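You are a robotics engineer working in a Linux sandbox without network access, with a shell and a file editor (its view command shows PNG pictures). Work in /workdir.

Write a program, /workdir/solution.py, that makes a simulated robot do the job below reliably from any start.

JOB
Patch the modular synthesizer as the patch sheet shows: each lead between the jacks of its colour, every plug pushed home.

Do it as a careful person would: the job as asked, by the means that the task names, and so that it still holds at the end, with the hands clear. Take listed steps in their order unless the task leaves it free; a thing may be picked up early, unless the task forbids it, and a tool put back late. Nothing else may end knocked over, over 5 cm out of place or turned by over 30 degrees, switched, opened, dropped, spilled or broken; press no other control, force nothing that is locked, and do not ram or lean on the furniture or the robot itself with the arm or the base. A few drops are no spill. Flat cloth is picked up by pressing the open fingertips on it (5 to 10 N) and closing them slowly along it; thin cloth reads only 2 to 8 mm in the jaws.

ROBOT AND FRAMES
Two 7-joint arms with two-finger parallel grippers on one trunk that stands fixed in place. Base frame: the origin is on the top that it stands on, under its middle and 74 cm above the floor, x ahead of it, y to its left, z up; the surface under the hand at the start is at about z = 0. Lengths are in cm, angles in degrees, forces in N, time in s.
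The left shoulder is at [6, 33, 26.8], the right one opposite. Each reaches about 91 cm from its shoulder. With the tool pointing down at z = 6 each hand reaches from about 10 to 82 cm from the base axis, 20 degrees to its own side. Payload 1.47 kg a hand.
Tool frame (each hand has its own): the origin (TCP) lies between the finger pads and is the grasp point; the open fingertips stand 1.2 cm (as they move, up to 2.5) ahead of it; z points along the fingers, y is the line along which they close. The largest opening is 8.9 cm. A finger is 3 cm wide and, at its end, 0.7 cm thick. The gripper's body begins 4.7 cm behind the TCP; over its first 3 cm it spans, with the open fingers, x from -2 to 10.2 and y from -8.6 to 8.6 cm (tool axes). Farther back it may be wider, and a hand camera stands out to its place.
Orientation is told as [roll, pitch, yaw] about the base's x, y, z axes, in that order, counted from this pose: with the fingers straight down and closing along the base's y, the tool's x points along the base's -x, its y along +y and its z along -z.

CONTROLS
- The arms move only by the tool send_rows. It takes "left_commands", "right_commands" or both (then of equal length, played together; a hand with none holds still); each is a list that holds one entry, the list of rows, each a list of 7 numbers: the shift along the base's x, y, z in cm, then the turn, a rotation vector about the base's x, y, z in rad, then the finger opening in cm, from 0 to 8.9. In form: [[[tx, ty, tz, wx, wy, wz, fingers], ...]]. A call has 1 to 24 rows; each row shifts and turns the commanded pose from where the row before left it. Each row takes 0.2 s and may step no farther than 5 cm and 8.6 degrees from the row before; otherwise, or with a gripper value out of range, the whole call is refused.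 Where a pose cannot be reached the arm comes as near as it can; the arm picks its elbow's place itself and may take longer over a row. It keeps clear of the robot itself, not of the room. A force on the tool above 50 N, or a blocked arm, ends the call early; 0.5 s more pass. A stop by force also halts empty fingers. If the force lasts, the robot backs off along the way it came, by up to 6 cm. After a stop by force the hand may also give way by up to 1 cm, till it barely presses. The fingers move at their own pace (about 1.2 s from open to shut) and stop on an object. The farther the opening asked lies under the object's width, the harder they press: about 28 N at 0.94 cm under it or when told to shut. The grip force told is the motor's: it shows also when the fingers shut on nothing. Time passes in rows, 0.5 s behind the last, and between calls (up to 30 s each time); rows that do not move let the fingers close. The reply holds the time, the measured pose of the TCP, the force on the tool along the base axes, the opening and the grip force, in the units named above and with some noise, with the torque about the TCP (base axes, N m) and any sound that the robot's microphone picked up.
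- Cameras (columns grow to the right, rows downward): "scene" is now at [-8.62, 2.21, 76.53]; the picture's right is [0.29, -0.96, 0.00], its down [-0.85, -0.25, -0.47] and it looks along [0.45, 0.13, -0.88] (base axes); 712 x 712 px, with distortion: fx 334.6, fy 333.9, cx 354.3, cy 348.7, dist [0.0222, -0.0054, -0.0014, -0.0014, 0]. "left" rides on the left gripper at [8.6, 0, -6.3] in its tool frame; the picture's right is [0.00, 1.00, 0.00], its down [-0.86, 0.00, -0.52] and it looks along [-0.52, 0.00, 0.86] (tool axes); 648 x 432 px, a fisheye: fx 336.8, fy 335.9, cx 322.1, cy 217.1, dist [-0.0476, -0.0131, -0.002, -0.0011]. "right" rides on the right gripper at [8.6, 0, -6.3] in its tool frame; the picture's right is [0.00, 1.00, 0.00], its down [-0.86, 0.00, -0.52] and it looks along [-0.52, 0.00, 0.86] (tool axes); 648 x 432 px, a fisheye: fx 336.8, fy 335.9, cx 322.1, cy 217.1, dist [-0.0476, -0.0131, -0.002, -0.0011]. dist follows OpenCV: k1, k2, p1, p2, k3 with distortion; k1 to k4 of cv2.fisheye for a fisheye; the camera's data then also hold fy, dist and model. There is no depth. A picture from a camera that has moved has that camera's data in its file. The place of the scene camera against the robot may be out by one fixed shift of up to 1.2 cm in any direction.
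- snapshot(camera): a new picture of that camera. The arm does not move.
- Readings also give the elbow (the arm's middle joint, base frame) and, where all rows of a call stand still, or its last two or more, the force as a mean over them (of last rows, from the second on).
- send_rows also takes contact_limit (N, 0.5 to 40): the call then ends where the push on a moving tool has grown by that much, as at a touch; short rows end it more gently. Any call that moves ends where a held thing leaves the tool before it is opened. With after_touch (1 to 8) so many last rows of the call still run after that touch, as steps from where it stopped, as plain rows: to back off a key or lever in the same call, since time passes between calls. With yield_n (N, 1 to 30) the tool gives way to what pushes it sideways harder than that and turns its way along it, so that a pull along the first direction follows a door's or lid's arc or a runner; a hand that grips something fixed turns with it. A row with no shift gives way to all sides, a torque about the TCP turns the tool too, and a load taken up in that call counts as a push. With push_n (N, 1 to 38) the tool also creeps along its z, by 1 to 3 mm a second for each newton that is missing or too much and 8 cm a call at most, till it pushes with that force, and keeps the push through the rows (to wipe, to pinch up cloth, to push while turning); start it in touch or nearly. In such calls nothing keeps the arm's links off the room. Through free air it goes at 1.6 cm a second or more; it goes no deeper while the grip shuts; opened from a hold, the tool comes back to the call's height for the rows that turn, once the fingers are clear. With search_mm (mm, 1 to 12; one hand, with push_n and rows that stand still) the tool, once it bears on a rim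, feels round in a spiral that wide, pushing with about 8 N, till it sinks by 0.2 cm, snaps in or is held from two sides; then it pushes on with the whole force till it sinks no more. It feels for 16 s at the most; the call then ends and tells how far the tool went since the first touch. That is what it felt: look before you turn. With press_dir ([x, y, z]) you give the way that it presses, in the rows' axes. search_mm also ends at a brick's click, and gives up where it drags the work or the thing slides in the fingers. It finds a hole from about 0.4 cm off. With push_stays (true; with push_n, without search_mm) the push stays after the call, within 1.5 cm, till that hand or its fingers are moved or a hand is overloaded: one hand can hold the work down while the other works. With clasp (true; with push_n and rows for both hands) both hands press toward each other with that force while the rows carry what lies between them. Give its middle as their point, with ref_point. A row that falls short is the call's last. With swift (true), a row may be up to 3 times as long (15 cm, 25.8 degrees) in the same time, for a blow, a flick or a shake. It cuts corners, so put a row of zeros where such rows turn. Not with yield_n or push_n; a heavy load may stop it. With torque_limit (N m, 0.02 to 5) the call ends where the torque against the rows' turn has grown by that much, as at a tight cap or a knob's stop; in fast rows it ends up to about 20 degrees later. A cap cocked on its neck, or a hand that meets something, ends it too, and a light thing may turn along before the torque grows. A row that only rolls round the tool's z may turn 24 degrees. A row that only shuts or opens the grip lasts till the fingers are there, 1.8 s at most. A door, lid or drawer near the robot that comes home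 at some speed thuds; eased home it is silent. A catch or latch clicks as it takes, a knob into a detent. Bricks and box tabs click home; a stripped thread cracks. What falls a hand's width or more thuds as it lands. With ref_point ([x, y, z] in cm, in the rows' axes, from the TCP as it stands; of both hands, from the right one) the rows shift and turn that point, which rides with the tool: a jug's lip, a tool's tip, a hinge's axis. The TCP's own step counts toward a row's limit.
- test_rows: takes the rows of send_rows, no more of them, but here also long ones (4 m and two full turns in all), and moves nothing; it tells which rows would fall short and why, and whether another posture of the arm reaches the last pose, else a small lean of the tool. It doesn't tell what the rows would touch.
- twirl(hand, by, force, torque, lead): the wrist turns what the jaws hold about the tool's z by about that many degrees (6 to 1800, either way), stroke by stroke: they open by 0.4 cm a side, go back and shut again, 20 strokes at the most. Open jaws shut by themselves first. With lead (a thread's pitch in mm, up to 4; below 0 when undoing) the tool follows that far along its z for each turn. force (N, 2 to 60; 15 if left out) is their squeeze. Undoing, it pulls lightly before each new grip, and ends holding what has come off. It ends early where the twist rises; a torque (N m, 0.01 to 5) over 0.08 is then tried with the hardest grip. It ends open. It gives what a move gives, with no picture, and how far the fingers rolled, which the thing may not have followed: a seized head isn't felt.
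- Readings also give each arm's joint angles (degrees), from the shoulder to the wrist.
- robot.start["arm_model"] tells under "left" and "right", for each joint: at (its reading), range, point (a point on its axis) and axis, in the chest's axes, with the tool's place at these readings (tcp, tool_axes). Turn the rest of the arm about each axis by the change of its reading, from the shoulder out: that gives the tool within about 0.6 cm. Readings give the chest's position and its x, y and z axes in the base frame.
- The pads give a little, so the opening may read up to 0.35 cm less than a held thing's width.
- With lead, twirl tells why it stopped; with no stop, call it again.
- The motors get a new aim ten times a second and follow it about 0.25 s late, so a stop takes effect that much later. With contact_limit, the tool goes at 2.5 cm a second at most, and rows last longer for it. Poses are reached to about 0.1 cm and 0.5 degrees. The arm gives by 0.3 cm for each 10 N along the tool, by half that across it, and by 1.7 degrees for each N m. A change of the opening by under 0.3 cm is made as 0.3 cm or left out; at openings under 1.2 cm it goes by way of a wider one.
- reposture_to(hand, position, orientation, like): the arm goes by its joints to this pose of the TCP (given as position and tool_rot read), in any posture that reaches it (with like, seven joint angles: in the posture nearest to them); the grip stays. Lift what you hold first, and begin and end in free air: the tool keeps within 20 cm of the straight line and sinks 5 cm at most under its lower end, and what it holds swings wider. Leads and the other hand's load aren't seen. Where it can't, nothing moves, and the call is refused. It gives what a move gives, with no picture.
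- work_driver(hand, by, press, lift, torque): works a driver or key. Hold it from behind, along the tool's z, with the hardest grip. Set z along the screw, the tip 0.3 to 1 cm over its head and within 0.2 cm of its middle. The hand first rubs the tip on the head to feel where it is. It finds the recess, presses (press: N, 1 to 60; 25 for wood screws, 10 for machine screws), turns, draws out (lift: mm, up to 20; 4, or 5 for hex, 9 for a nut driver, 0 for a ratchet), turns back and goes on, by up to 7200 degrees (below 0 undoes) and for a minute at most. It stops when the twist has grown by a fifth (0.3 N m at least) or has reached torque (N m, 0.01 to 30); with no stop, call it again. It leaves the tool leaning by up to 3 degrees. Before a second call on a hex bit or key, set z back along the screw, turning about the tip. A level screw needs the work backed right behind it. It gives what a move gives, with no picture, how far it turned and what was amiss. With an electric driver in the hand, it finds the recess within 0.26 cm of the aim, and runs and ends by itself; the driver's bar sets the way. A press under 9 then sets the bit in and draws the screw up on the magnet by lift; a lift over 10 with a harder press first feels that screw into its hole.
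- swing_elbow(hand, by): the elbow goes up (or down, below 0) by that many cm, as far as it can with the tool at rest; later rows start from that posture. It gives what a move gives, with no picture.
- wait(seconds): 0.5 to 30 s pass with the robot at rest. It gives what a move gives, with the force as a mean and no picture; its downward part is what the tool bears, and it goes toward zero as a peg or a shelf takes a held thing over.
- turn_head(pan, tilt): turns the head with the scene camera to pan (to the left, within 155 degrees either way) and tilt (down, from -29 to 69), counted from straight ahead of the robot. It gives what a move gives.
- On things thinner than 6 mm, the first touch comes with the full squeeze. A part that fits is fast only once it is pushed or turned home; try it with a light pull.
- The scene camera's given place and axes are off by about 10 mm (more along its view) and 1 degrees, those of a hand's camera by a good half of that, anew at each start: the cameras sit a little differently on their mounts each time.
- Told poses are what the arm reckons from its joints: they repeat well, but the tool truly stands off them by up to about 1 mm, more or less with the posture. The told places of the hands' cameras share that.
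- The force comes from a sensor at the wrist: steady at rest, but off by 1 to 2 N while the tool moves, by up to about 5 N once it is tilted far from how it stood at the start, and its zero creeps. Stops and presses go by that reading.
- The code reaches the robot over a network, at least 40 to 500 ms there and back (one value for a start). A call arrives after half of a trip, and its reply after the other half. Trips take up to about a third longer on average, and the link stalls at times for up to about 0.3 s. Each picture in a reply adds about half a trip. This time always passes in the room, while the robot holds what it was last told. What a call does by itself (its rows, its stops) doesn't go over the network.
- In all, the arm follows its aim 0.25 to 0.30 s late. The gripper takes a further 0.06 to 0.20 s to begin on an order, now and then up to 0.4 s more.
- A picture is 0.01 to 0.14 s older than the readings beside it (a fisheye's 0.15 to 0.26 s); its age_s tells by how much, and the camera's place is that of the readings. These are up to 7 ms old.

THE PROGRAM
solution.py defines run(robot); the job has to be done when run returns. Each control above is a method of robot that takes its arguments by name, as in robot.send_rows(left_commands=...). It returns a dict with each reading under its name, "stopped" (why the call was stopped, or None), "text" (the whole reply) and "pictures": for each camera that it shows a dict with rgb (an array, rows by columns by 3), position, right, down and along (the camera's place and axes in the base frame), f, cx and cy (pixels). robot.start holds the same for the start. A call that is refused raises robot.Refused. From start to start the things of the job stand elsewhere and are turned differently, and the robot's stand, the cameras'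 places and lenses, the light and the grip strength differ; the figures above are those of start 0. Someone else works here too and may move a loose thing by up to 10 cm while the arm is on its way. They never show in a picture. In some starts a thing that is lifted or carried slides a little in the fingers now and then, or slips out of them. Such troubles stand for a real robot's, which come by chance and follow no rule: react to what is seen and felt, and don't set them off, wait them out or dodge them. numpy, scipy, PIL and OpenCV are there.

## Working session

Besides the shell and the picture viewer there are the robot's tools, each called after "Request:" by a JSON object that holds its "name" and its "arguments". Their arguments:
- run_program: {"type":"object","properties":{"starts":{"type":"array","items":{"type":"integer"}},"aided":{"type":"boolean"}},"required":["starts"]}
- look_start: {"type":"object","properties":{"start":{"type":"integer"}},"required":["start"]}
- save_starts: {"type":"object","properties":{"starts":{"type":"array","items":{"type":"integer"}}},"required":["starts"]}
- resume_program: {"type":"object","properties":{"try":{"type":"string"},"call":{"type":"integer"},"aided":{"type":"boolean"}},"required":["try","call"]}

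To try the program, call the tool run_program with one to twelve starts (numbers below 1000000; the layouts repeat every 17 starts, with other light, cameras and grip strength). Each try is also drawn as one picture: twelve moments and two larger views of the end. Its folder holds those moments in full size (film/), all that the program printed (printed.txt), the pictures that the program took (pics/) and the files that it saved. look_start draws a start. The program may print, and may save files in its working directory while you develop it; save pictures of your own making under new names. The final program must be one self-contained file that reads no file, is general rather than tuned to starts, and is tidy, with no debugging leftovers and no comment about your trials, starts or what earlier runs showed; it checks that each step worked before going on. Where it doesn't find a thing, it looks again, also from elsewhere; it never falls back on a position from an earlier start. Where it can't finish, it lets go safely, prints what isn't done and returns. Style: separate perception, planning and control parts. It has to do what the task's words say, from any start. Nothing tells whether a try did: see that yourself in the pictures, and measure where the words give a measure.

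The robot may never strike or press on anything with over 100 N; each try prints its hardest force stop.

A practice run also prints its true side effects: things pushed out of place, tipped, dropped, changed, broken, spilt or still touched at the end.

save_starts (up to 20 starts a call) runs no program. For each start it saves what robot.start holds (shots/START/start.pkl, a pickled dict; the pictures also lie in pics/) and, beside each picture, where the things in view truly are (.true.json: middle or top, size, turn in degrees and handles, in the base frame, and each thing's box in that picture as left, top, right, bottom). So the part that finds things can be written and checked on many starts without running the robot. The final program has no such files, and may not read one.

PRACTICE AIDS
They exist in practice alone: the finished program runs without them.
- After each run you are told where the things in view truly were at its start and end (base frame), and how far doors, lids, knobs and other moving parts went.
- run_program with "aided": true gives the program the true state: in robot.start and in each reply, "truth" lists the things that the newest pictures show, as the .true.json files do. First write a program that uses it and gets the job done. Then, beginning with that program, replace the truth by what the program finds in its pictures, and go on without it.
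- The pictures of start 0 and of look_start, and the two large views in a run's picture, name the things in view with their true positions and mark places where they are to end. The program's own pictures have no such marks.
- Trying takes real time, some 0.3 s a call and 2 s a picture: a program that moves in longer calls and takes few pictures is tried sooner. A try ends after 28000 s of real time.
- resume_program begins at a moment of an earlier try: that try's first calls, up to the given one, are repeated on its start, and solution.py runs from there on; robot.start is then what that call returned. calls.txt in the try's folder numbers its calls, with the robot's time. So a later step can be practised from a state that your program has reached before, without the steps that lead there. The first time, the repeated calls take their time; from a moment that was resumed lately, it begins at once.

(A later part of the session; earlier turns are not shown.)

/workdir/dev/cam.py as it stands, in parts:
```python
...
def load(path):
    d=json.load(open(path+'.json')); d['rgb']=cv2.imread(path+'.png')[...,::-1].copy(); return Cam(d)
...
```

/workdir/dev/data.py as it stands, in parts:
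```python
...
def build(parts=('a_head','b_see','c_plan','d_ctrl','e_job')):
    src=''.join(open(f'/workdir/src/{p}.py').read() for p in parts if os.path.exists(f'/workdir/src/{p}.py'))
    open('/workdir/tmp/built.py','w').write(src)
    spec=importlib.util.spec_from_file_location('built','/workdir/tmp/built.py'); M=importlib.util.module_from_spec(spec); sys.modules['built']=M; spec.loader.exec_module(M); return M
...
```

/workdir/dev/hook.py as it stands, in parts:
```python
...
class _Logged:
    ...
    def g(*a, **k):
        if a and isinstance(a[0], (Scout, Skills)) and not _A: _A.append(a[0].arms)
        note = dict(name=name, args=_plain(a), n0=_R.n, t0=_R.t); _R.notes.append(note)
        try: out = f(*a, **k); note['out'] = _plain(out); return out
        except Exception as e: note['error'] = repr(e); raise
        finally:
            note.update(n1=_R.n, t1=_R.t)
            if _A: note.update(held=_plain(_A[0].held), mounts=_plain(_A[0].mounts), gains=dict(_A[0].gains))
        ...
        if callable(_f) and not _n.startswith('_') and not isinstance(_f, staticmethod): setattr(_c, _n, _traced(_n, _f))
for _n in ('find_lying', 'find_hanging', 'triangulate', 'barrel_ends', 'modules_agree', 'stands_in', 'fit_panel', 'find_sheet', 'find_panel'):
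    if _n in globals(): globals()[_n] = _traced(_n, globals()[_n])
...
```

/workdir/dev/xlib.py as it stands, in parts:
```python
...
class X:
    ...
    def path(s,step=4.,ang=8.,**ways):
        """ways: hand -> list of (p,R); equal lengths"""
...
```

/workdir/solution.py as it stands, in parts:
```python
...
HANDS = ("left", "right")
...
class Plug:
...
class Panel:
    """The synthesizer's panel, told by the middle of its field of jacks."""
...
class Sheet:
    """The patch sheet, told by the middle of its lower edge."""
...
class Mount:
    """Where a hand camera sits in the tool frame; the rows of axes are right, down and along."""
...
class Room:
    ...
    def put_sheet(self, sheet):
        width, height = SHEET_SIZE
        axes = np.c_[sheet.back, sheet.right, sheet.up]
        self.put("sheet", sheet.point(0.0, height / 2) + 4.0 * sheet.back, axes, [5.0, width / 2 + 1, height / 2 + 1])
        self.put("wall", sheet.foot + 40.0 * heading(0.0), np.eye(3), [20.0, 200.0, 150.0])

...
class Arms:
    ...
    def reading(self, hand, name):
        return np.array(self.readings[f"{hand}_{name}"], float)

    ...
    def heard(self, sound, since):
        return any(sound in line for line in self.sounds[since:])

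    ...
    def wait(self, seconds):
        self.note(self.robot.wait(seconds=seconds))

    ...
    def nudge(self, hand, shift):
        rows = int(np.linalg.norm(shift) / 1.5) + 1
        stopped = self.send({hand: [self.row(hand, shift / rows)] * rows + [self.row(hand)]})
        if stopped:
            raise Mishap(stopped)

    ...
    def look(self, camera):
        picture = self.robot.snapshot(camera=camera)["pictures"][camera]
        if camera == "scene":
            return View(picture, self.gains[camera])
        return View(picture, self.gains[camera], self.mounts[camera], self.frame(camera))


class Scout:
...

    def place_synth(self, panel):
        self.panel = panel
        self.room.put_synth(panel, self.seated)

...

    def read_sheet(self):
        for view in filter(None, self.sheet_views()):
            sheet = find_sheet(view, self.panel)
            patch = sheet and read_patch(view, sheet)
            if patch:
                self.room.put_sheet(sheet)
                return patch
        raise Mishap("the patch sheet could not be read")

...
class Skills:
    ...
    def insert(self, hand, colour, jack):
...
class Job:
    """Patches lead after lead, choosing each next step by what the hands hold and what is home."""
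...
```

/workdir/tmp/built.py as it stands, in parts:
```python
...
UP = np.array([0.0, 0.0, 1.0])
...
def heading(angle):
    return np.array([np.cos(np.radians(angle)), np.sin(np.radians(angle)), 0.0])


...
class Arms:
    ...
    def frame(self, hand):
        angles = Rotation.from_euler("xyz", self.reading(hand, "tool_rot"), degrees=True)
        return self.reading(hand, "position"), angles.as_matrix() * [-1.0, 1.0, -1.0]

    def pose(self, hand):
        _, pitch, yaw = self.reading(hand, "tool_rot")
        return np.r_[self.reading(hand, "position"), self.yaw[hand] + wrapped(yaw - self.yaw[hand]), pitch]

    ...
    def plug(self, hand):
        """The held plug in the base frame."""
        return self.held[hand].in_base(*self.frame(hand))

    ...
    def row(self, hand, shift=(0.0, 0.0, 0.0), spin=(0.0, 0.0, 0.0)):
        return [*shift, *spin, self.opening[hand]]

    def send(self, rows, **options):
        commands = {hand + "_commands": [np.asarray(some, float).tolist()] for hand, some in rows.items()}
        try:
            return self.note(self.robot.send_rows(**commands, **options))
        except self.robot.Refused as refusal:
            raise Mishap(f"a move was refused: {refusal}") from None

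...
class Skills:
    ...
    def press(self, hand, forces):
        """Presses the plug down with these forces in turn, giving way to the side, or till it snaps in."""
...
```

```bash
cd /workdir; python - <<'E'
import sys; sys.path.insert(0,'dev'); from data import *
np.set_printoptions(precision=2,suppress=True,linewidth=250)
log=pickle.load(open('runs/016_start27/log.pkl','rb'))
print(log[422][2]['text'][600:])
for i in range(343,372):
    d=log[i][2]; print(i,log[i][0][:4],d.get('right_position'),d.get('right_tool_rot'),d.get('right_ft_force'),d.get('right_moment'),d.get('right_gripper_width'),[l for l in d['text'].split('\n') if l.startswith('heard')])
for i in range(404,423):
    d=log[i][2]; print(i,log[i][0][:4],d.get('right_position'),d.get('right_tool_rot'),d.get('right_ft_force'),d.get('right_moment'),d.get('right_gripper_width'),[l for l in d['text'].split('\n') if l.startswith('heard')])
E
grep -n push_n -B8 -A8 runs/009_start3/solution.py | head -60; cat runs/009_start3/printed.txt | cut -c1-200 | head -30
```

```text
 turn about the tool's z of: [130.0, -270.0]
chest position: [-0.0, -0.01, 26.8]
chest axes: [[1.0, 0.0, 0.0], [0.0, 1.0, 0.0], [0.0, 0.0, 1.0]]
head pan, tilt: [26.1, 56.4]
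stops so far: 1, the hardest at 50 N
stopped in row 2 (right hand): the force on the tool passed its limit at 50 N (the readings are from after the stop); the commanded pose is now the measured one
343 send [31.68, 20.67, 9.46] [-1.0, -36.6, 120.8] [0.5, 6.5, 9.9] [0.16, 0.02, -0.03] 1.12 []
344 send [31.67, 20.68, 9.46] [-1.0, -36.5, 120.8] [0.3, 0.0, 1.6] [-0.13, -0.03, 0.02] 2.2 []
345 send [31.39, 20.63, 8.34] [1.0, -31.5, 120.1] [0.6, 0.2, 1.5] [-0.11, 0.01, 0.02] 2.2 []
346 send [31.62, 20.71, 8.39] [0.5, -31.4, 120.0] [3.2, 2.7, 1.5] [-0.07, -0.1, -0.04] 1.12 []
347 send [31.64, 20.71, 8.38] [0.4, -31.6, 120.2] [2.2, -1.3, 8.3] [-0.08, -0.04, -0.01] 1.12 []
348 send [31.66, 20.72, 8.36] [0.2, -31.9, 120.4] [2.1, -0.9, 12.0] [0.01, 0.0, -0.01] 1.12 []
349 send [31.69, 20.73, 8.33] [0.2, -31.9, 120.5] [1.2, -2.8, 15.4] [-0.02, 0.06, 0.02] 1.08 []
350 send [31.69, 20.72, 8.28] [-0.1, -32.1, 120.6] [1.5, -1.9, 17.5] [0.05, 0.08, 0.0] 1.08 []
351 send [31.65, 20.7, 8.14] [-0.2, -31.9, 120.6] [1.9, 0.8, 18.8] [-0.09, 0.04, 0.01] 1.08 []
352 send [31.65, 20.69, 8.14] [-0.3, -32.0, 120.7] [0.6, -1.9, 23.4] [-0.12, 0.07, -0.02] 1.08 []
353 send [31.65, 20.69, 8.14] [-0.4, -32.0, 120.7] [1.4, -1.1, 24.4] [-0.15, 0.07, 0.01] 1.08 []
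354 send [31.65, 20.69, 8.14] [-0.5, -32.0, 120.8] [1.8, 0.5, 26.6] [-0.19, 0.07, 0.02] 1.08 []
355 send [31.64, 20.68, 8.14] [-0.5, -32.1, 120.8] [1.4, -0.6, 28.3] [-0.19, 0.1, 0.0] 1.08 []
356 send [31.63, 20.69, 8.14] [-0.6, -31.9, 120.7] [6.4, 10.0, 8.7] [0.0, -0.15, -0.02] 1.08 []
357 send [31.65, 20.69, 8.17] [-0.5, -31.7, 120.7] [0.8, 0.2, 2.6] [-0.13, -0.02, 0.02] 2.2 []
358 send [31.09, 20.51, 8.19] [1.0, -31.3, 120.0] [3.4, 0.5, 3.1] [-0.09, -0.06, -0.03] 2.23 []
359 send [31.42, 20.7, 8.21] [0.6, -31.4, 119.9] [8.3, 7.6, 1.5] [0.03, -0.24, -0.17] 1.15 []
360 send [31.43, 20.69, 8.2] [0.6, -31.6, 120.1] [6.3, 3.6, 6.4] [0.02, -0.17, -0.12] 1.15 []
361 send [31.45, 20.7, 8.17] [0.3, -31.8, 120.3] [5.9, 1.6, 11.9] [0.06, -0.11, -0.09] 1.12 []
362 send [31.44, 20.69, 8.16] [0.1, -31.9, 120.5] [5.7, 2.4, 14.7] [0.06, -0.1, -0.1] 1.12 []
363 send [31.44, 20.68, 8.14] [-0.1, -32.0, 120.5] [5.5, 3.0, 18.6] [0.0, -0.07, -0.11] 1.12 []
364 send [31.44, 20.68, 8.14] [-0.2, -32.0, 120.6] [5.9, 2.6, 21.5] [-0.04, -0.04, -0.07] 1.12 []
365 send [31.43, 20.67, 8.14] [-0.3, -32.0, 120.6] [6.7, 5.2, 21.6] [-0.06, -0.06, -0.07] 1.12 []
366 send [31.43, 20.67, 8.14] [-0.3, -32.1, 120.7] [5.3, 2.4, 27.0] [-0.12, -0.01, -0.1] 1.12 []
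367 send [31.43, 20.67, 8.14] [-0.5, -32.1, 120.7] [6.5, 5.9, 25.6] [-0.11, -0.05, -0.11] 1.12 []
368 send [31.43, 20.66, 8.14] [-0.5, -32.1, 120.7] [6.0, 4.9, 27.3] [-0.11, -0.03, -0.13] 1.12 []
369 send [31.39, 20.61, 8.12] [-0.6, -32.0, 120.5] [11.4, 14.9, 8.8] [0.1, -0.27, -0.19] 1.12 []
370 send [30.46, 19.88, 14.05] [1.8, -31.6, 120.2] [0.4, -0.1, 1.3] [-0.09, -0.02, 0.01] 1.12 []
371 send [34.01, -18.22, 35.99] [0.3, -19.9, 139.8] [0.5, -0.3, 1.0] [-0.02, 0.03, 0.0] 1.12 []
404 send [30.64, 21.12, 9.27] [0.0, -32.8, 164.8] [0.3, -0.6, 0.4] [0.13, 0.03, -0.09] 1.08 []
405 send [30.66, 21.13, 9.22] [0.1, -32.9, 164.9] [-0.8, -3.9, 6.7] [0.01, 0.17, -0.04] 1.08 []
406 send [30.67, 21.08, 8.98] [-0.3, -33.0, 165.0] [-0.2, -1.9, 7.3] [0.09, 0.18, -0.07] 1.08 []
407 send [30.68, 21.08, 8.98] [-0.3, -33.1, 165.1] [-1.3, -4.2, 13.2] [0.0, 0.27, -0.03] 1.08 []
408 send [30.68, 21.08, 8.96] [-0.4, -33.1, 165.2] [-1.2, -5.4, 17.4] [-0.02, 0.34, -0.02] 1.08 []
409 send [30.71, 21.08, 8.9] [-0.6, -33.2, 165.4] [-1.9, -5.2, 19.8] [0.01, 0.39, -0.02] 1.08 []
410 send [30.71, 21.07, 8.88] [-0.7, -33.2, 165.4] [-1.3, -5.4, 21.7] [0.05, 0.41, -0.04] 1.08 []
411 send [30.71, 21.05, 8.85] [-1.0, -33.2, 165.6] [-1.1, -4.2, 24.0] [0.07, 0.43, -0.05] 1.08 []
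412 send [30.69, 21.04, 8.82] [-1.2, -33.3, 165.7] [-1.4, -3.3, 25.0] [0.12, 0.47, -0.06] 1.08 []
413 send [30.68, 21.03, 8.81] [-1.3, -33.3, 165.7] [-0.6, -2.9, 26.5] [0.12, 0.47, -0.06] 1.08 []
414 send [30.66, 21.0, 8.82] [-1.5, -32.9, 165.4] [3.0, 6.6, 8.5] [0.39, 0.15, -0.19] 1.08 []
415 send [30.67, 21.0, 8.81] [-1.5, -33.1, 165.4] [0.2, -1.0, 0.6] [0.11, -0.01, -0.09] 2.2 []
416 send [30.71, 20.57, 8.4] [1.5, -31.7, 164.9] [0.0, -0.9, 0.3] [0.11, -0.01, -0.09] 2.2 []
417 send [30.8, 20.97, 8.47] [0.2, -31.5, 165.2] [3.6, 10.2, 0.5] [0.51, -0.16, -0.25] 1.15 []
418 send [30.81, 20.99, 8.47] [0.2, -31.6, 165.3] [3.0, 6.3, 4.0] [0.43, -0.06, -0.21] 1.15 []
419 send [30.83, 21.0, 8.43] [0.1, -31.8, 165.5] [1.6, 5.2, 9.6] [0.4, 0.05, -0.19] 1.12 []
420 send [30.84, 21.02, 8.32] [-0.2, -31.9, 165.6] [1.5, 5.6, 13.3] [0.41, 0.12, -0.19] 1.12 []
421 send [30.82, 21.01, 8.29] [-0.5, -31.9, 165.7] [2.0, 7.1, 15.7] [0.42, 0.14, -0.21] 1.12 []
422 send [30.83, 21.0, 8.14] [-0.5, -31.9, 165.6] [0.1, -0.5, 0.7] [0.09, -0.04, -0.13] 1.12 []
74-        return out
75-def run(robot):
76-    x=X(robot); h='right'; x.grip[h]=0
77-    x.upd(robot.wait(seconds=0.5))
78-    x.rel(h,[0.35+0.25,0.15-0.15,-4.3],3,still=2)
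79-    def still(**kw):
80-        x.last=robot.send_rows(right_commands=[[[0,0,0,0,0,0,0]]*kw.pop('n',3)],**kw); x.state.update(x.last); x.brief(h,str(kw))
81-    x.rel(h,[0,0,-1.2],6,contact_limit=3)
82:    still(push_n=22,search_mm=5,press_dir=[0,0,-1])
83-    x.still(h); print(x.plugs('blue')); x.brief(h,'after')
84-    for i in range(4):
85-        r=x.rel(h,[0,0,-0.25],1,still=2)
86-        if r['right_ft_force'][2]>30: break
87-    x.still(h); print(x.plugs('blue'))
88-    for i in range(10):
89-        r=x.rel(h,[0,0,0.4],1,still=2)
90-    x.still(h); print(x.plugs('blue'))
rel [ 0.6  0.  -4.3] 76.9 [31.53, 12.96, 9.61] [-0.4, -30.0, -178.8] F [-0.4, 0.2, 0.2] M [0.03, 0.03, 0.05] w 1.13 []
rel [ 0.   0.  -1.2] 78.1 [31.54, 12.95, 9.61] [-0.3, -30.0, -178.9] F [-0.1, 0.0, 0.1] M [0.01, 0.02, 0.05] w 1.13 ["stopped in row 3 (right hand): the force on the tool changed by as much as was ask
{'push_n': 22, 'search_mm': 5, 'press_dir': [0, 0, -1]} 95.0 [31.25, 13.31, 8.14] [-0.2, -32.6, -175.1] F [0.1, 0.1, 1.4] M [-0.03, -0.1, 0.08] w 1.09 ['the right tool went since the first touch: [-0.
[([22.7, -1.5, 1.1], 8.0, 90), ([29.1, 13.1, 6.7], 104.0, 1)]
Traceback (most recent call last):
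  File "solution.py", line 83, in run
    x.still(h); print(x.plugs('blue')); x.brief(h,'after')
                                        ~~~~~~~^^^^^^^^^^^
  File "solution.py", line 48, in brief
    print(tag,r['t'],r[h+'_position'],r[h+'_tool_rot'],'F',r[h+'_ft_force'],'M',r[h+'_moment'],'w',r[h+'_gripper_width'],extra)
              ~^^^^^
KeyError: 't'
```

```bash
cd /workdir; cat > dev/presses.py <<'E'
"""Per insertion: truth tilt at staging, pecks, and the force profile of the final press."""
import sys,pickle,numpy as np
sys.path.insert(0,'/workdir/dev'); from data import frame
np.set_printoptions(precision=1,suppress=True,linewidth=250)
for run in sys.argv[1:]:
    log=pickle.load(open(run+'/log.pkl','rb')); notes=pickle.load(open(run+'/notes.pkl','rb')); print(run)
    for n in notes:
        if n['name']!='insert': continue
        h,c,j=n['args'][1:4]; sub=[x for x in notes if n['n0']<=x['n0']<n['n1']]
        ph=[x for x in sub if x['name']=='push_home']
        if not ph: print('  ',h,c,j,n.get('error','')[:60]); continue
        sn=[i for i in range(n['n0']+1,n['n1']) if log[i][0]=='snapshot'][0]; p,R=frame(log[sn-1][2],h)
        T=[t for t in log[sn][2].get('truth') or [] if t['name']==c+' plug' and np.linalg.norm(np.array(t['centre'])-p)<6]
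        pr=[x for x in sub if x['name']=='press' and x['n0']>=ph[0]['n0']][:1]; s=''
        if pr:
            z=np.array(log[pr[0]['n0']][2][h+'_ft_force']); F=np.array([log[i][2][h+'_ft_force'] for i in range(pr[0]['n0']+1,pr[0]['n1'])])-z
            s='Fz %s side %.1f'%(F[:,2],np.linalg.norm(F[:,:2],axis=1).max())
        print('  ',h[0],c[:3],j,'tilt',T[0]['tilt'] if T else '?','pecks',sum(x['name']=='peck' for x in sub)-1,'t%.0f'%(n['t1']-n['t0']),s,n.get('error','')[:40])
E
python dev/presses.py runs/016_start{2,27,30,40,50}
```

```text
runs/016_start2
   r pur (5, 1) tilt 1 pecks 1 t27 Fz [ 6.   9.8 14.2 16.5 12.4] side 4.4 
   l pur (4, 1) tilt 4 pecks 1 t26 Fz [ 9.7 12.4 15.1  9.5] side 1.9 
   r blu (5, 0) tilt 1 pecks 1 t26 Fz [ 6.1  9.3 14.2 15.4 13. ] side 4.2 
   l blu (3, 1) tilt 3 pecks 3 t31 Fz [ 8.5 14.2 15.3 18.5 20.  14. ] side 2.6 
   r yel (3, 0) tilt 3 pecks 1 t31 Fz [ 1.3  6.4 11.4  9.5] side 4.0 
   l yel (0, 1) tilt 1 pecks 1 t22 Fz [ 6.8 12.7 16.2 17.5 12.4] side 2.3 
   r red (2, 1) tilt 2 pecks 1 t57 Fz [ 2.9  6.4 10.5 13.7 15.4 18.8 21.9 22.1 23.8] side 5.3 Mishap('the red plug did not snap in')
   r red (2, 1) tilt 4 pecks 1 t32 Fz [ 4.6  6.   9.6 13.5 14.9 19.6 21.5 17.5] side 4.7 
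   l red (0, 0) tilt 4 pecks 3 t32 Fz [ 7.6 14.2 16.3 17.2 19.5 13.1] side 2.1 
   r gre (4, 0) tilt 4 pecks 3 t38 Fz [ 5.5  9.9 13.9 15.7 17.9 20.7 16.2] side 4.6 
   l gre (2, 0) tilt 0 pecks 1 t21 Fz [ 6.4 11.9 15.8 12. ] side 2.1 
runs/016_start27
   r pur (5, 1) tilt 1 pecks 1 t26 Fz [ 5.9 10.4 13.9 15.8 12. ] side 3.9 
   l pur (4, 1) tilt 2 pecks 9 t52 Fz [ 3.3 11.6  8. ] side 2.2 
   r blu (5, 0) tilt 4 pecks 1 t27 Fz [ 6.2  9.1 13.1 16.  19.3 14.8] side 4.5 
   l blu (3, 1) tilt 5 pecks 1 t20 Fz [ 3.2 12.4 13.7  8.8] side 2.0 
   r yel (3, 0) tilt 2 pecks 1 t28 Fz [ 2.9  6.6 10.2 14.9 11.3] side 5.6 
   l yel (0, 1) tilt 2 pecks 1 t24 Fz [ 3.5 11.   7.9 15.5] side 2.2 
   r red (2, 1) tilt 1 pecks 1 t28 Fz [ 3.1  6.   9.5 14.3 11.6] side 5.6 
   l red (0, 0) tilt 1 pecks 1 t21 Fz [ 6.4 11.3 14.8 10.9] side 2.2 
   r gre (4, 0) tilt 7 pecks 4 t76 Fz [ 6.7  9.8 10.2 15.7 17.8 21.4 23.3 22.  22.7] side 4.3 Mishap('the green plug did not snap in')
   r gre (4, 0) tilt 5 pecks 3 t43 Fz [ 6.3  6.9 12.8 17.  19.4 21.3 23.6 24.6 26.1] side 5.1 Mishap('stopped in row 2 (right hand): t
   right green (4, 0) Mishap('the green plug does not sit well in the right hand')
runs/016_start30
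   r pur (5, 1) tilt 1 pecks 1 t25 Fz [ 6.4 11.9 13.3 17.1 13.3] side 4.1 
   l pur (4, 1) tilt 1 pecks 1 t19 Fz [ 3.5 10.6  7.8] side 2.6 
   r blu (5, 0) tilt 1 pecks 1 t24 Fz [ 5.9 10.4 14.2 16.9 12. ] side 3.8 
   l blu (3, 1) tilt 1 pecks 1 t23 Fz [10.6 11.9 16.  11.9] side 2.6 
   r yel (3, 0) tilt 2 pecks 1 t25 Fz [ 3.   7.1 11.8  9.7] side 4.0 
   l yel (0, 1) tilt 1 pecks 1 t22 Fz [ 3.2 12.6 15.9  8.4] side 1.8 
   right red (2, 1) Mishap('the pin did not find its jack')
   r red (2, 1) tilt 2 pecks 1 t30 Fz [ 2.7  8.3 11.2 10.1] side 4.1 
   l red (0, 0) tilt 1 pecks 1 t19 Fz [ 3.6  9.6 16.   8.4] side 2.9 
   r gre (4, 0) tilt 1 pecks 1 t25 Fz [ 6.1 10.1 14.  15.8 12.3] side 4.5 
   l gre (2, 0) tilt 2 pecks 1 t24 Fz [ 8.1 13.7 16.5 17.5 12.2] side 2.4 
runs/016_start40
   r pur (5, 1) tilt 1 pecks 1 t25 Fz [ 5.8 10.6 13.7 16.6 11.4] side 4.0 
   l pur (4, 1) tilt 1 pecks 1 t21 Fz [ 6.7 10.7 16.9 17.1 11.2] side 2.2 
   r blu (5, 0) tilt 1 pecks 1 t27 Fz [ 2.7  7.8 13.5 10.2] side 3.7 
   l blu (3, 1) tilt 0 pecks 1 t21 Fz [ 6.8 11.9 16.6 17.7 12. ] side 3.2 
   r yel (3, 0) tilt 3 pecks 1 t29 Fz [ 1.4  6.4 11.7  9.8] side 3.1 
   l yel (0, 1) tilt 1 pecks 1 t22 Fz [ 6.2 10.9  8.5] side 1.1 
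   r red (2, 1) tilt 2 pecks 1 t28 Fz [ 2.9  6.9 10.8 14.6 11.7] side 5.2 
   l red (0, 0) tilt 1 pecks 1 t20 Fz [ 6.3 10.9 15.7 11.2] side 1.8 
   r gre (4, 0) tilt 1 pecks 1 t25 Fz [ 4.1  8.8 13.1 15.5 11.9] side 4.4 
   l gre (2, 0) tilt 1 pecks 1 t19 Fz [ 6.9 12.6 15.8 11.4] side 2.5 
runs/016_start50
   r pur (5, 1) tilt 5 pecks 1 t35 Fz [ 2.1  7.9 12.4  9.7] side 2.9 
   l pur (4, 1) tilt 4 pecks 1 t30 Fz [ 3.4 11.2  8.6 15.9] side 2.5 
   r blu (5, 0) tilt 1 pecks 1 t30 Fz [ 5.8 10.1 15.  17.3 12.1] side 4.1 
   l blu (3, 1) tilt 3 pecks 1 t25 Fz [ 4.3 10.4  7.8 17.8] side 2.8 
   r yel (3, 0) tilt 1 pecks 1 t32 Fz [ 3.   6.7 11.4 14.8 12.5] side 4.6 
   l yel (0, 1) tilt 1 pecks 1 t24 Fz [ 5.8 11.2 15.6 10.5] side 2.4 
   r red (2, 1) tilt 1 pecks 1 t33 Fz [ 3.1  6.3 11.6 14.9 12.3] side 5.4 
   l red (0, 0) tilt 3 pecks 1 t29 Fz [ 7.6 11.7  8.9] side 1.7 
   r gre (4, 0) tilt 1 pecks 1 t32 Fz [ 6.   9.5 13.  16.3 18.3 15.1] side 4.0 
   l gre (2, 0) tilt 4 pecks 1 t28 Fz [2.2 9.8 6.7] side 1.3 
```

```bash
cd /workdir; cat build.sh; cat > dev/resume.py <<'E'
"""resume.py RUN CALL experiment.py: builds solution.py = src + restore(robot) + experiment + hook."""
import sys,pickle,base64,numpy as np
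run,call,exp=sys.argv[1],int(sys.argv[2]),sys.argv[3]
log=pickle.load(open(run+'/log.pkl','rb')); notes=pickle.load(open(run+'/notes.pkl','rb'))
def pl(x):
    if isinstance(x,np.ndarray): return x.tolist()
    if isinstance(x,np.generic): return x.item()
    if isinstance(x,(list,tuple)): return type(x)(pl(y) for y in x)
    if isinstance(x,dict): return {k:pl(v) for k,v in x.items()}
    return x
st={k:v for k,v in log[0][2].items() if k not in('truth','text')}
done=[n for n in notes if n.get('n1',1e9)<=call]; last=max([n for n in done if 'held' in n],key=lambda n:(n['n1'],-n['n0']))
panel=[n for n in done if n['name']=='place_synth'][-1]['args'][1]; sheet=[n for n in done if n['name']=='find_sheet' and n.get('out')][-1]['out']
patch=[n for n in done if n['name']=='read_sheet'][-1]['out']; seated={}
for n in notes:
    if n['name']=='insert' and 'error' not in n and n['n1']-2<=call: seated[n['args'][3]]=n['args'][2]
    if n['name']=='unplug' and n['n1']<=call: seated.pop(n['args'][3],None)
opening={}
for nm,kw,d in log[:call+1]:
    for h in('left','right'):
        if h+'_commands' in kw: opening[h]=kw[h+'_commands'][0][-1][6]
data=pl(dict(start=st,held=last['held'],mounts=last['mounts'],gains=last['gains'],panel=panel,sheet=sheet,patch=patch,seated=seated,opening=opening))
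src=''.join(open(f'/workdir/src/{p}.py').read() for p in('a_head','b_see','c_plan','d_ctrl','e_job'))
src+='\n\nimport pickle,base64\n_DATA=pickle.loads(base64.b64decode(%r))\n'%base64.b64encode(pickle.dumps(data))
src+='''
def restore(robot):
    robot.start=_DATA['start']; job=Job(robot); a=job.arms; a.readings=robot.wait(seconds=0.5); A=np.array
    a.opening.update(_DATA['opening'])
    for h in HANDS:
        a.mounts[h]=Mount(*map(A,_DATA['mounts'][h][1:])); a.gains[h]=A(_DATA['gains'][h]); g=_DATA['held'][h]; a.held[h]=g and Plug(*g[1:]); a.yaw[h]=a.reading(h,'tool_rot')[2]
    job.scout.seated.update(_DATA['seated']); job.scout.place_synth(Panel(*_DATA['panel'][1:])); job.planner.room.put_sheet(Sheet(*_DATA['sheet'][1:])); job.patch=_DATA['patch']
    return job
def show(a,h,tag=''):
    r=a.readings; print(tag,r['t'],r[h+'_position'],r[h+'_tool_rot'],'F',r[h+'_ft_force'],'M',r[h+'_moment'],r[h+'_gripper_width'],(r['stopped'] or '')[:60],[l for l in r['text'].splitlines() if l.startswith('heard')] or '')
def plugs(robot,a,h,c):
    a.look(h); print([(t['centre'],t['tilt']) for t in robot.truth if t['name']==c+' plug'])
'''
open('/workdir/solution.py','w').write(src+open(exp).read()+open('/workdir/dev/hook.py').read())
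E
cat > tmp/x.py <<'E'
def run(robot):
    job=restore(robot); a=job.arms; h='right'; show(a,h); plugs(robot,a,h,'green')
    zero=a.reading(h,'ft_force'); F=np.zeros(3)
    for wanted in (8,10,13,15,17,19,21,22,23):
        a.nudge(h,np.r_[0.04*F[:2],-np.clip(0.05*(wanted-F[2]),0,0.45)]); F=a.reading(h,'ft_force')-zero; show(a,h,'dn')
        for k in range(3):
            if np.linalg.norm(F[:2])<1.0 or a.heard('snap',0): break
            a.nudge(h,np.r_[0.05*F[:2],0]); F=a.reading(h,'ft_force')-zero; show(a,h,'  ')
        if a.heard('snap',0): break
    plugs(robot,a,h,'green')
E
python dev/resume.py runs/016_start27 404 tmp/x.py; sed -n 402,408p runs/016_start27/calls.txt
```

```text
#!/bin/bash
cd /workdir; cat src/a_head.py src/b_see.py src/c_plan.py src/d_ctrl.py src/e_job.py "$@" > solution.py && python -c "import ast;ast.parse(open('solution.py').read())" && wc -l solution.py
402 666.9 s send_rows
403 668.0 s send_rows
404 670.4 s send_rows
405 671.5 s send_rows
406 672.6 s send_rows
407 673.7 s send_rows
408 674.8 s send_rows
```

Request:
{"name": "resume_program", "arguments": {"try": "016_start27", "call": 404, "aided": true}}

```text
start 27: the program ran to its end; ended at 695 s after 24 calls; force stops 0; side effects: synth green lead a is still touched; synth green lead b is still touched; picture: runs/017_start27/film.png
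truly, at the start (base frame, cm): red patch lead middle [35.4, 65.4, 0.8]; red plug middle [25.7, 67.5, 1.1], turned -90.0 degrees; red plug middle [25.7, 63.5, 1.1], turned -90.0 degrees; yellow patch lead middle [35.4, 57.5, 0.8]; yellow plug middle [25.7, 59.5, 1.1], turned -90.0 degrees; yellow plug middle [25.7, 55.5, 1.1], turned -90.0 degrees; green patch lead middle [35.4, 6.5, 0.8]; green plug middle [25.7, 8.5, 1.1], turned -90.0 degrees; green plug middle [25.7, 4.5, 1.1], turned -90.0 degrees; blue patch lead middle [35.4, -1.5, 0.8]; blue plug middle [25.6, 0.5, 1.1], turned -90.0 degrees; blue plug middle [25.6, -3.5, 1.1], turned -90.0 degrees; purple patch lead middle [35.4, -9.5, 0.8]; purple plug middle [25.6, -7.5, 1.1], turned -90.0 degrees; purple plug middle [25.6, -11.5, 1.1], turned -90.0 degrees; wide lead tray middle [33.0, -1.5, 0.5], turned -90.0 degrees
truly, at the end (base frame, cm): red patch lead middle [23.5, 39.5, 8.6]; red plug middle [25.7, 32.6, 6.4], turned -45.0 degrees; red plug middle [30.0, 43.6, 6.5], turned 103.0 degrees; yellow patch lead middle [24.1, 34.5, 7.9]; yellow plug middle [25.9, 43.7, 6.4], turned 109.0 degrees; yellow plug middle [29.6, 27.0, 6.4], turned -100.0 degrees; green patch lead middle [27.3, 31.2, 15.1]; green plug middle [30.7, 39.4, 17.5], turned -102.0 degrees; green plug middle [29.3, 21.5, 6.9], turned -168.0 degrees; blue patch lead middle [23.7, 20.8, 6.9]; blue plug middle [29.4, 15.9, 6.4], turned 74.0 degrees; blue plug middle [25.6, 27.1, 6.4], turned -176.0 degrees; purple patch lead middle [22.1, 18.7, 6.5]; purple plug middle [25.4, 16.0, 6.4], turned 73.0 degrees; purple plug middle [25.5, 21.5, 6.5], turned -177.0 degrees; modular synthesizer middle [30.5, 29.8, 3.3], turned -91.0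 degrees
 671.5 [30.65, 21.11, 9.27] [0.0, -32.8, 164.8] F [0.2, -0.9, 0.4] M [0.12, 0.02, -0.09] 1.08  
[([30.7, 39.4, 17.5], 2), ([29.3, 21.5, 7.3], 5)]
dn 672.9 [30.67, 21.12, 9.24] [0.1, -32.9, 164.9] F [-1.0, -4.4, 6.7] M [0.0, 0.16, -0.04] 1.08  
   674.0 [30.64, 21.07, 9.24] [-0.7, -32.8, 165.2] F [0.7, 1.6, 3.4] M [0.24, 0.03, -0.13] 1.08  
   675.1 [30.65, 21.1, 9.24] [-0.2, -32.8, 164.9] F [0.4, -1.9, 4.9] M [0.1, 0.05, -0.08] 1.08  
   676.2 [30.66, 21.09, 9.24] [-0.3, -32.8, 165.0] F [0.1, -0.6, 4.4] M [0.16, 0.07, -0.09] 1.08  
dn 677.3 [30.67, 21.12, 9.01] [-0.3, -32.9, 165.0] F [0.1, -1.1, 5.6] M [0.13, 0.12, -0.09] 1.08  
dn 678.4 [30.69, 21.12, 9.0] [-0.3, -33.1, 165.1] F [-1.4, -4.6, 12.8] M [0.01, 0.26, -0.04] 1.08  
   679.5 [30.67, 21.09, 9.0] [-0.7, -33.0, 165.3] F [0.2, -1.0, 11.6] M [0.14, 0.2, -0.09] 1.08  
dn 680.6 [30.67, 21.09, 9.0] [-0.8, -33.0, 165.3] F [0.2, -1.5, 13.2] M [0.14, 0.23, -0.1] 1.08  
dn 681.7 [30.68, 21.1, 8.97] [-0.8, -33.1, 165.4] F [-0.6, -3.5, 17.8] M [0.06, 0.31, -0.05] 1.08  
   682.8 [30.67, 21.08, 8.97] [-1.1, -33.0, 165.5] F [0.4, -0.3, 15.3] M [0.17, 0.26, -0.1] 1.08  
dn 683.9 [30.67, 21.07, 8.91] [-1.0, -33.2, 165.5] F [-1.0, -2.6, 18.8] M [0.11, 0.35, -0.07] 1.08  
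   685.0 [30.66, 21.06, 8.91] [-1.1, -33.1, 165.5] F [-0.1, -1.9, 18.6] M [0.13, 0.33, -0.08] 1.08  
   686.1 [30.65, 21.03, 8.9] [-1.5, -33.0, 165.6] F [1.1, 1.5, 17.1] M [0.26, 0.25, -0.13] 1.08  
   687.2 [30.66, 21.05, 8.9] [-1.2, -33.1, 165.6] F [0.1, -1.3, 18.4] M [0.17, 0.3, -0.08] 1.08  
dn 688.3 [30.66, 21.06, 8.89] [-1.1, -33.1, 165.5] F [-0.4, -2.3, 20.2] M [0.1, 0.34, -0.06] 1.08  
   689.4 [30.67, 21.06, 8.89] [-1.1, -33.1, 165.5] F [-0.3, -2.4, 20.2] M [0.12, 0.36, -0.06] 1.08  
   690.5 [30.66, 21.03, 8.89] [-1.4, -33.1, 165.6] F [0.9, 0.7, 18.8] M [0.23, 0.32, -0.11] 1.08  
   691.6 [30.66, 21.03, 8.89] [-1.4, -33.1, 165.6] F [0.8, 0.8, 18.8] M [0.22, 0.3, -0.1] 1.08  
dn 692.7 [30.68, 21.05, 8.85] [-1.1, -33.2, 165.6] F [-0.7, -3.7, 23.0] M [0.09, 0.44, -0.06] 1.08  
   693.8 [30.67, 21.03, 8.84] [-1.4, -33.2, 165.6] F [0.0, -1.3, 22.3] M [0.18, 0.39, -0.09] 1.08  
dn 694.9 [30.67, 21.03, 8.84] [-1.4, -33.2, 165.7] F [0.1, -1.2, 22.3] M [0.18, 0.4, -0.08] 1.08  
[([30.7, 39.4, 17.5], 2), ([29.3, 21.5, 6.9], 4)]
cpu 2.0 t 694.9
```

```bash
cd /workdir; cat > tmp/x.py <<'E'
def run(robot):
    job=restore(robot); a=job.arms; h='right'; show(a,h)
    job.skills.press.__func__
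    zero=a.reading(h,'ft_force'); F=np.zeros(3)
    for wanted in (8,10,13,15):
        a.nudge(h,np.r_[0.03*F[:2],-np.clip(0.05*(wanted-F[2]),0,0.45)]); F=a.reading(h,'ft_force')-zero; show(a,h,'dn')
    yaw=a.pose(h)[3]
    for name,ax in (('pitch',heading(yaw+90)),('roll',heading(yaw))):
        for d in (3,3,-6,-3,-3,6):
            ref=a.plug(h).tip+0.5*UP-a.pose(h)[:3]
            a.send({h:[a.row(h,(0,0,0),np.radians(d)*ax/2)]*2+[a.row(h)]},ref_point=ref.tolist()); show(a,h,name+str(d)); plugs(robot,a,h,'green')
            if a.heard('snap',0): return
E
python dev/resume.py runs/016_start27 404 tmp/x.py
```

```text
(no output)
```

Request:
{"name": "resume_program", "arguments": {"try": "016_start27", "call": 404, "aided": true}}

```text
start 27: the program ran to its end; ended at 694 s after 29 calls; force stops 0; side effects: synth green lead a is still touched; synth green lead b is still touched; picture: runs/018_start27/film.png
truly, at the start (base frame, cm): red patch lead middle [35.4, 65.4, 0.8]; red plug middle [25.7, 67.5, 1.1], turned -90.0 degrees; red plug middle [25.7, 63.5, 1.1], turned -90.0 degrees; yellow patch lead middle [35.4, 57.5, 0.8]; yellow plug middle [25.7, 59.5, 1.1], turned -90.0 degrees; yellow plug middle [25.7, 55.5, 1.1], turned -90.0 degrees; green patch lead middle [35.4, 6.5, 0.8]; green plug middle [25.7, 8.5, 1.1], turned -90.0 degrees; green plug middle [25.7, 4.5, 1.1], turned -90.0 degrees; blue patch lead middle [35.4, -1.5, 0.8]; blue plug middle [25.6, 0.5, 1.1], turned -90.0 degrees; blue plug middle [25.6, -3.5, 1.1], turned -90.0 degrees; purple patch lead middle [35.4, -9.5, 0.8]; purple plug middle [25.6, -7.5, 1.1], turned -90.0 degrees; purple plug middle [25.6, -11.5, 1.1], turned -90.0 degrees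; wide lead tray middle [33.0, -1.5, 0.5], turned -90.0 degrees
truly, at the end (base frame, cm): red patch lead middle [23.5, 39.5, 8.6]; red plug middle [25.7, 32.6, 6.4], turned -45.0 degrees; red plug middle [30.0, 43.6, 6.5], turned 103.0 degrees; yellow patch lead middle [24.1, 34.5, 7.9]; yellow plug middle [25.9, 43.7, 6.4], turned 109.0 degrees; yellow plug middle [29.6, 27.0, 6.4], turned -100.0 degrees; green patch lead middle [27.5, 31.2, 15.0]; green plug middle [30.7, 39.4, 17.5], turned -102.0 degrees; green plug middle [29.4, 21.5, 6.8], turned -168.0 degrees; blue patch lead middle [23.7, 20.8, 6.9]; blue plug middle [29.4, 15.9, 6.4], turned 74.0 degrees; blue plug middle [25.6, 27.1, 6.4], turned -176.0 degrees; purple patch lead middle [22.1, 18.7, 6.5]; purple plug middle [25.4, 16.0, 6.4], turned 73.0 degrees; purple plug middle [25.5, 21.5, 6.5], turned -177.0 degrees; modular synthesizer middle [30.5, 29.8, 3.3], turned -91.0 degrees
 671.5 [30.65, 21.11, 9.27] [0.0, -32.8, 164.8] F [0.3, -0.8, 0.4] M [0.12, 0.02, -0.08] 1.08  
dn 672.6 [30.67, 21.12, 9.24] [0.1, -32.9, 164.9] F [-1.0, -4.3, 6.8] M [0.0, 0.16, -0.04] 1.08  
dn 673.7 [30.66, 21.11, 9.23] [-0.3, -32.9, 165.1] F [-0.4, -2.0, 7.7] M [0.1, 0.14, -0.07] 1.08  
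dn 674.8 [30.68, 21.1, 8.95] [-0.3, -32.9, 165.1] F [-0.2, -2.0, 7.5] M [0.1, 0.17, -0.09] 1.08  
dn 675.9 [30.68, 21.1, 8.95] [-0.4, -33.0, 165.2] F [-0.7, -4.0, 14.1] M [0.01, 0.25, -0.05] 1.08  
pitch3 677.2 [30.56, 21.16, 9.03] [-0.6, -30.4, 165.4] F [0.4, -3.5, 13.3] M [0.1, 0.33, -0.07] 1.08  
[([30.7, 39.4, 17.5], 2), ([29.3, 21.5, 7.0], 6)]
pitch3 678.8 [30.45, 21.17, 9.08] [-0.4, -26.9, 165.2] F [0.3, -5.0, 13.7] M [0.04, 0.35, -0.04] 1.08  
[([30.7, 39.4, 17.5], 2), ([29.3, 21.5, 7.0], 6)]
pitch-6 680.3 [30.81, 21.03, 8.81] [-0.9, -32.8, 165.4] F [1.2, -2.3, 11.0] M [0.1, 0.1, -0.08] 1.08  
[([30.7, 39.4, 17.5], 2), ([29.5, 21.4, 6.9], 1)]
pitch-3 681.8 [31.04, 21.0, 8.69] [-0.5, -35.9, 165.1] F [1.6, -1.8, 9.6] M [0.1, 0.04, -0.1] 1.08  
[([30.7, 39.4, 17.5], 2), ([29.6, 21.4, 6.8], 3)]
pitch-3 683.4 [31.13, 20.99, 8.62] [-0.1, -38.7, 165.0] F [0.0, -3.7, 11.9] M [0.06, 0.02, -0.09] 1.08  
[([30.7, 39.4, 17.5], 2), ([29.6, 21.4, 6.8], 4)]
pitch6 684.9 [30.8, 21.06, 8.73] [-0.6, -33.0, 165.3] F [0.8, -1.2, 8.8] M [0.12, 0.13, -0.09] 1.08  
[([30.7, 39.4, 17.5], 2), ([29.4, 21.5, 6.8], 2)]
roll3 686.4 [30.81, 21.26, 8.74] [2.9, -32.8, 163.5] F [0.9, -3.1, 9.6] M [0.21, 0.17, -0.08] 1.08  
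[([30.7, 39.4, 17.5], 2), ([29.5, 21.6, 6.8], 3)]
roll3 688.0 [30.88, 21.37, 8.7] [6.3, -32.9, 161.5] F [0.9, -5.3, 10.5] M [0.38, 0.1, 0.0] 1.12  
[([30.7, 39.4, 17.5], 2), ([29.5, 21.6, 6.8], 4)]
roll-6 689.5 [30.78, 21.03, 8.7] [-0.6, -33.0, 165.2] F [0.9, -1.7, 9.7] M [0.11, 0.14, -0.08] 1.12  
[([30.7, 39.4, 17.5], 2), ([29.4, 21.4, 6.8], 2)]
roll-3 691.0 [30.75, 20.89, 8.69] [-3.8, -32.6, 166.8] F [1.8, -0.4, 8.1] M [0.01, 0.18, -0.09] 1.08  
[([30.7, 39.4, 17.5], 2), ([29.4, 21.4, 6.8], 4)]
roll-3 692.5 [30.73, 20.75, 8.66] [-7.2, -32.7, 168.8] F [2.6, 3.0, 8.3] M [-0.11, 0.26, -0.15] 1.12  
[([30.7, 39.4, 17.5], 2), ([29.4, 21.3, 6.8], 4)]
roll6 694.0 [30.78, 21.06, 8.68] [-0.7, -32.7, 165.2] F [1.2, -1.1, 8.3] M [0.13, 0.1, -0.08] 1.08  
[([30.7, 39.4, 17.5], 2), ([29.4, 21.5, 6.8], 2)]
cpu 1.0 t 694.0
```

```bash
cd /workdir; cat > tmp/x.py <<'E'
def run(robot):
    job=restore(robot); a=job.arms; h='right'; show(a,h)
    zero=a.reading(h,'ft_force'); F=np.zeros(3); yaw=a.pose(h)[3]
    for wanted in (10,13,15,17,19,21,23,25,27):
        a.nudge(h,np.r_[0.03*F[:2],-np.clip(0.05*(wanted-F[2]),0,0.45)]); F=a.reading(h,'ft_force')-zero; show(a,h,'dn')
        if a.heard('snap',0): break
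        if wanted>=15:
            ref=a.plug(h).tip+0.5*UP-a.pose(h)[:3]
            rows=[a.row(h,(0,0,0),np.radians(d)*heading(yaw+90)) for d in (2.5,2.5,-2.5,-2.5,-2.5,-2.5,2.5,2.5,0)]
            a.send({h:rows},ref_point=ref.tolist()); F=a.reading(h,'ft_force')-zero; show(a,h,'rock'); plugs(robot,a,h,'green')
        if a.heard('snap',0): break
    plugs(robot,a,h,'green')
E
python dev/resume.py runs/016_start27 404 tmp/x.py
```

```text
(no output)
```

Request:
{"name": "resume_program", "arguments": {"try": "016_start27", "call": 404, "aided": true}}

```text
start 27: the program ran to its end; ended at 682 s after 10 calls; force stops 0; side effects: synth green lead a is still touched; synth green lead b is still touched; picture: runs/019_start27/film.png
truly, at the start (base frame, cm): red patch lead middle [35.4, 65.4, 0.8]; red plug middle [25.7, 67.5, 1.1], turned -90.0 degrees; red plug middle [25.7, 63.5, 1.1], turned -90.0 degrees; yellow patch lead middle [35.4, 57.5, 0.8]; yellow plug middle [25.7, 59.5, 1.1], turned -90.0 degrees; yellow plug middle [25.7, 55.5, 1.1], turned -90.0 degrees; green patch lead middle [35.4, 6.5, 0.8]; green plug middle [25.7, 8.5, 1.1], turned -90.0 degrees; green plug middle [25.7, 4.5, 1.1], turned -90.0 degrees; blue patch lead middle [35.4, -1.5, 0.8]; blue plug middle [25.6, 0.5, 1.1], turned -90.0 degrees; blue plug middle [25.6, -3.5, 1.1], turned -90.0 degrees; purple patch lead middle [35.4, -9.5, 0.8]; purple plug middle [25.6, -7.5, 1.1], turned -90.0 degrees; purple plug middle [25.6, -11.5, 1.1], turned -90.0 degrees; wide lead tray middle [33.0, -1.5, 0.5], turned -90.0 degrees
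truly, at the end (base frame, cm): red patch lead middle [23.5, 39.5, 8.6]; red plug middle [25.7, 32.6, 6.4], turned -45.0 degrees; red plug middle [30.0, 43.6, 6.5], turned 103.0 degrees; yellow patch lead middle [24.1, 34.5, 7.9]; yellow plug middle [25.9, 43.7, 6.4], turned 109.0 degrees; yellow plug middle [29.6, 27.0, 6.4], turned -100.0 degrees; green patch lead middle [27.6, 31.2, 14.9]; green plug middle [30.7, 39.4, 17.5], turned -102.0 degrees; green plug middle [29.5, 21.5, 6.5], turned -167.0 degrees; blue patch lead middle [23.7, 20.8, 6.9]; blue plug middle [29.4, 15.9, 6.4], turned 74.0 degrees; blue plug middle [25.6, 27.1, 6.4], turned -176.0 degrees; purple patch lead middle [22.1, 18.7, 6.5]; purple plug middle [25.4, 16.0, 6.4], turned 73.0 degrees; purple plug middle [25.5, 21.5, 6.5], turned -177.0 degrees; modular synthesizer middle [30.5, 29.8, 3.3], turned -91.0 degrees
 671.5 [30.65, 21.11, 9.27] [0.0, -32.8, 164.8] F [0.2, -0.9, 0.4] M [0.12, 0.02, -0.09] 1.08  
dn 672.6 [30.67, 21.12, 9.24] [0.1, -32.9, 164.9] F [-1.1, -4.3, 6.7] M [-0.01, 0.16, -0.03] 1.08  
dn 673.7 [30.69, 21.1, 8.98] [-0.3, -33.0, 165.0] F [0.1, -1.9, 6.6] M [0.11, 0.19, -0.08] 1.08  
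dn 674.8 [30.7, 21.11, 8.98] [-0.2, -33.1, 165.2] F [-1.6, -5.4, 14.6] M [-0.03, 0.31, -0.03] 1.08  
rock 677.3 [30.81, 21.07, 8.74] [-0.4, -33.0, 165.1] F [0.1, -4.5, 11.0] M [0.01, 0.19, -0.03] 1.08  
[([30.7, 39.4, 17.5], 2), ([29.4, 21.5, 6.8], 2)]
dn 678.7 [30.8, 21.07, 8.73] [-0.5, -32.9, 165.2] F [0.0, -4.1, 15.1] M [0.02, 0.23, -0.04] 1.08  
rock 681.2 [30.82, 21.08, 8.39] [-0.6, -32.8, 165.4] F [1.3, -0.7, 8.1] M [0.14, 0.09, -0.1] 1.08  ['heard: snap']
[([30.7, 39.4, 17.5], 2), ([29.5, 21.5, 6.5], 1)]
[([30.7, 39.4, 17.5], 2), ([29.5, 21.5, 6.5], 1)]
cpu 1.2 t 681.2
```

```bash
cd /workdir; python - <<'E'
import pickle,glob,numpy as np,json
np.set_printoptions(precision=1,suppress=True,linewidth=250)
for h in ('left','right'):
  out=[]
  for run in sorted(glob.glob('runs/016_start[2345]*')):
    log=pickle.load(open(run+'/log.pkl','rb')); notes=pickle.load(open(run+'/notes.pkl','rb'))
    for n in notes:
        if n['name']=='press' and n['args'][1]==h and 'error' not in n and 'snap' in log[n['n1']-1][2]['text']:
            z=np.array(log[n['n1']+1][2][h+'_ft_force']); out.append(np.r_[np.array(log[n['n1']-1][2][h+'_ft_force'])-z,np.array(log[n['n1']][2][h+'_ft_force'])-z])
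  out=np.array(out); print(h,len(out),'mean',out.mean(0),'min',out.min(0),'max',out.max(0))
for k in range(17):
    T={}
    for s in (k,k+17,k+34):
        for f in glob.glob(f'shots/{s}/**/*.true.json',recursive=True):
            d=json.load(open(f)); d=d if isinstance(d,list) else d.get('things',d)
            for t in d: T.setdefault(t['name'],[]).append(t)
    print(k,[(n[:8],T[n][0].get('centre'),T[n][0].get('yaw'),len({tuple(t['centre']) for t in T[n]})) for n in('modular synthesizer','patch sheet') if n in T], sorted(n for n in T if 'plug' not in n and 'lead' not in n and n not in('modular synthesizer','patch sheet')))
E
```

```text
left 24 mean [-0.1  0.1 10.1  2.8  0.3 -4. ] min [-3.5 -1.3  8.6  1.6 -2.2 -9.8] max [ 2.1  2.3 18.8  5.   2.6  0.2]
right 24 mean [-0.2 -0.1 11.2  0.6  3.8  2.4] min [-1.8 -2.2  8.6 -0.8 -0.5 -2.3] max [ 1.4  2.5 18.2  1.9  6.6  7.1]
0 [] ['teal t-shirt']
1 [('patch sh', [50.4, 27.6, 13.3], -96.0, 1)] ['teal t-shirt']
2 [] ['orange polishing cloth', 'teal t-shirt']
3 [('modular ', [30.8, 26.9, 3.3], -93.0, 1)] []
4 [] ['teal t-shirt']
5 [] ['teal t-shirt']
6 [] ['teal t-shirt']
7 [] ['teal t-shirt']
8 [('patch sh', [55.1, 20.7, 13.3], -82.0, 1)] ['teal t-shirt']
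9 [('modular ', [32.3, 26.3, 3.3], -96.0, 1)] []
10 [] ['teal t-shirt']
11 [] ['teal t-shirt']
12 [] ['teal t-shirt']
13 [] ['teal t-shirt']
14 [('patch sh', [57.9, 24.1, 13.3], -89.0, 1)] []
15 [('patch sh', [57.1, 20.0, 13.3], -87.0, 1)] ['teal t-shirt']
16 [] ['teal t-shirt']
```

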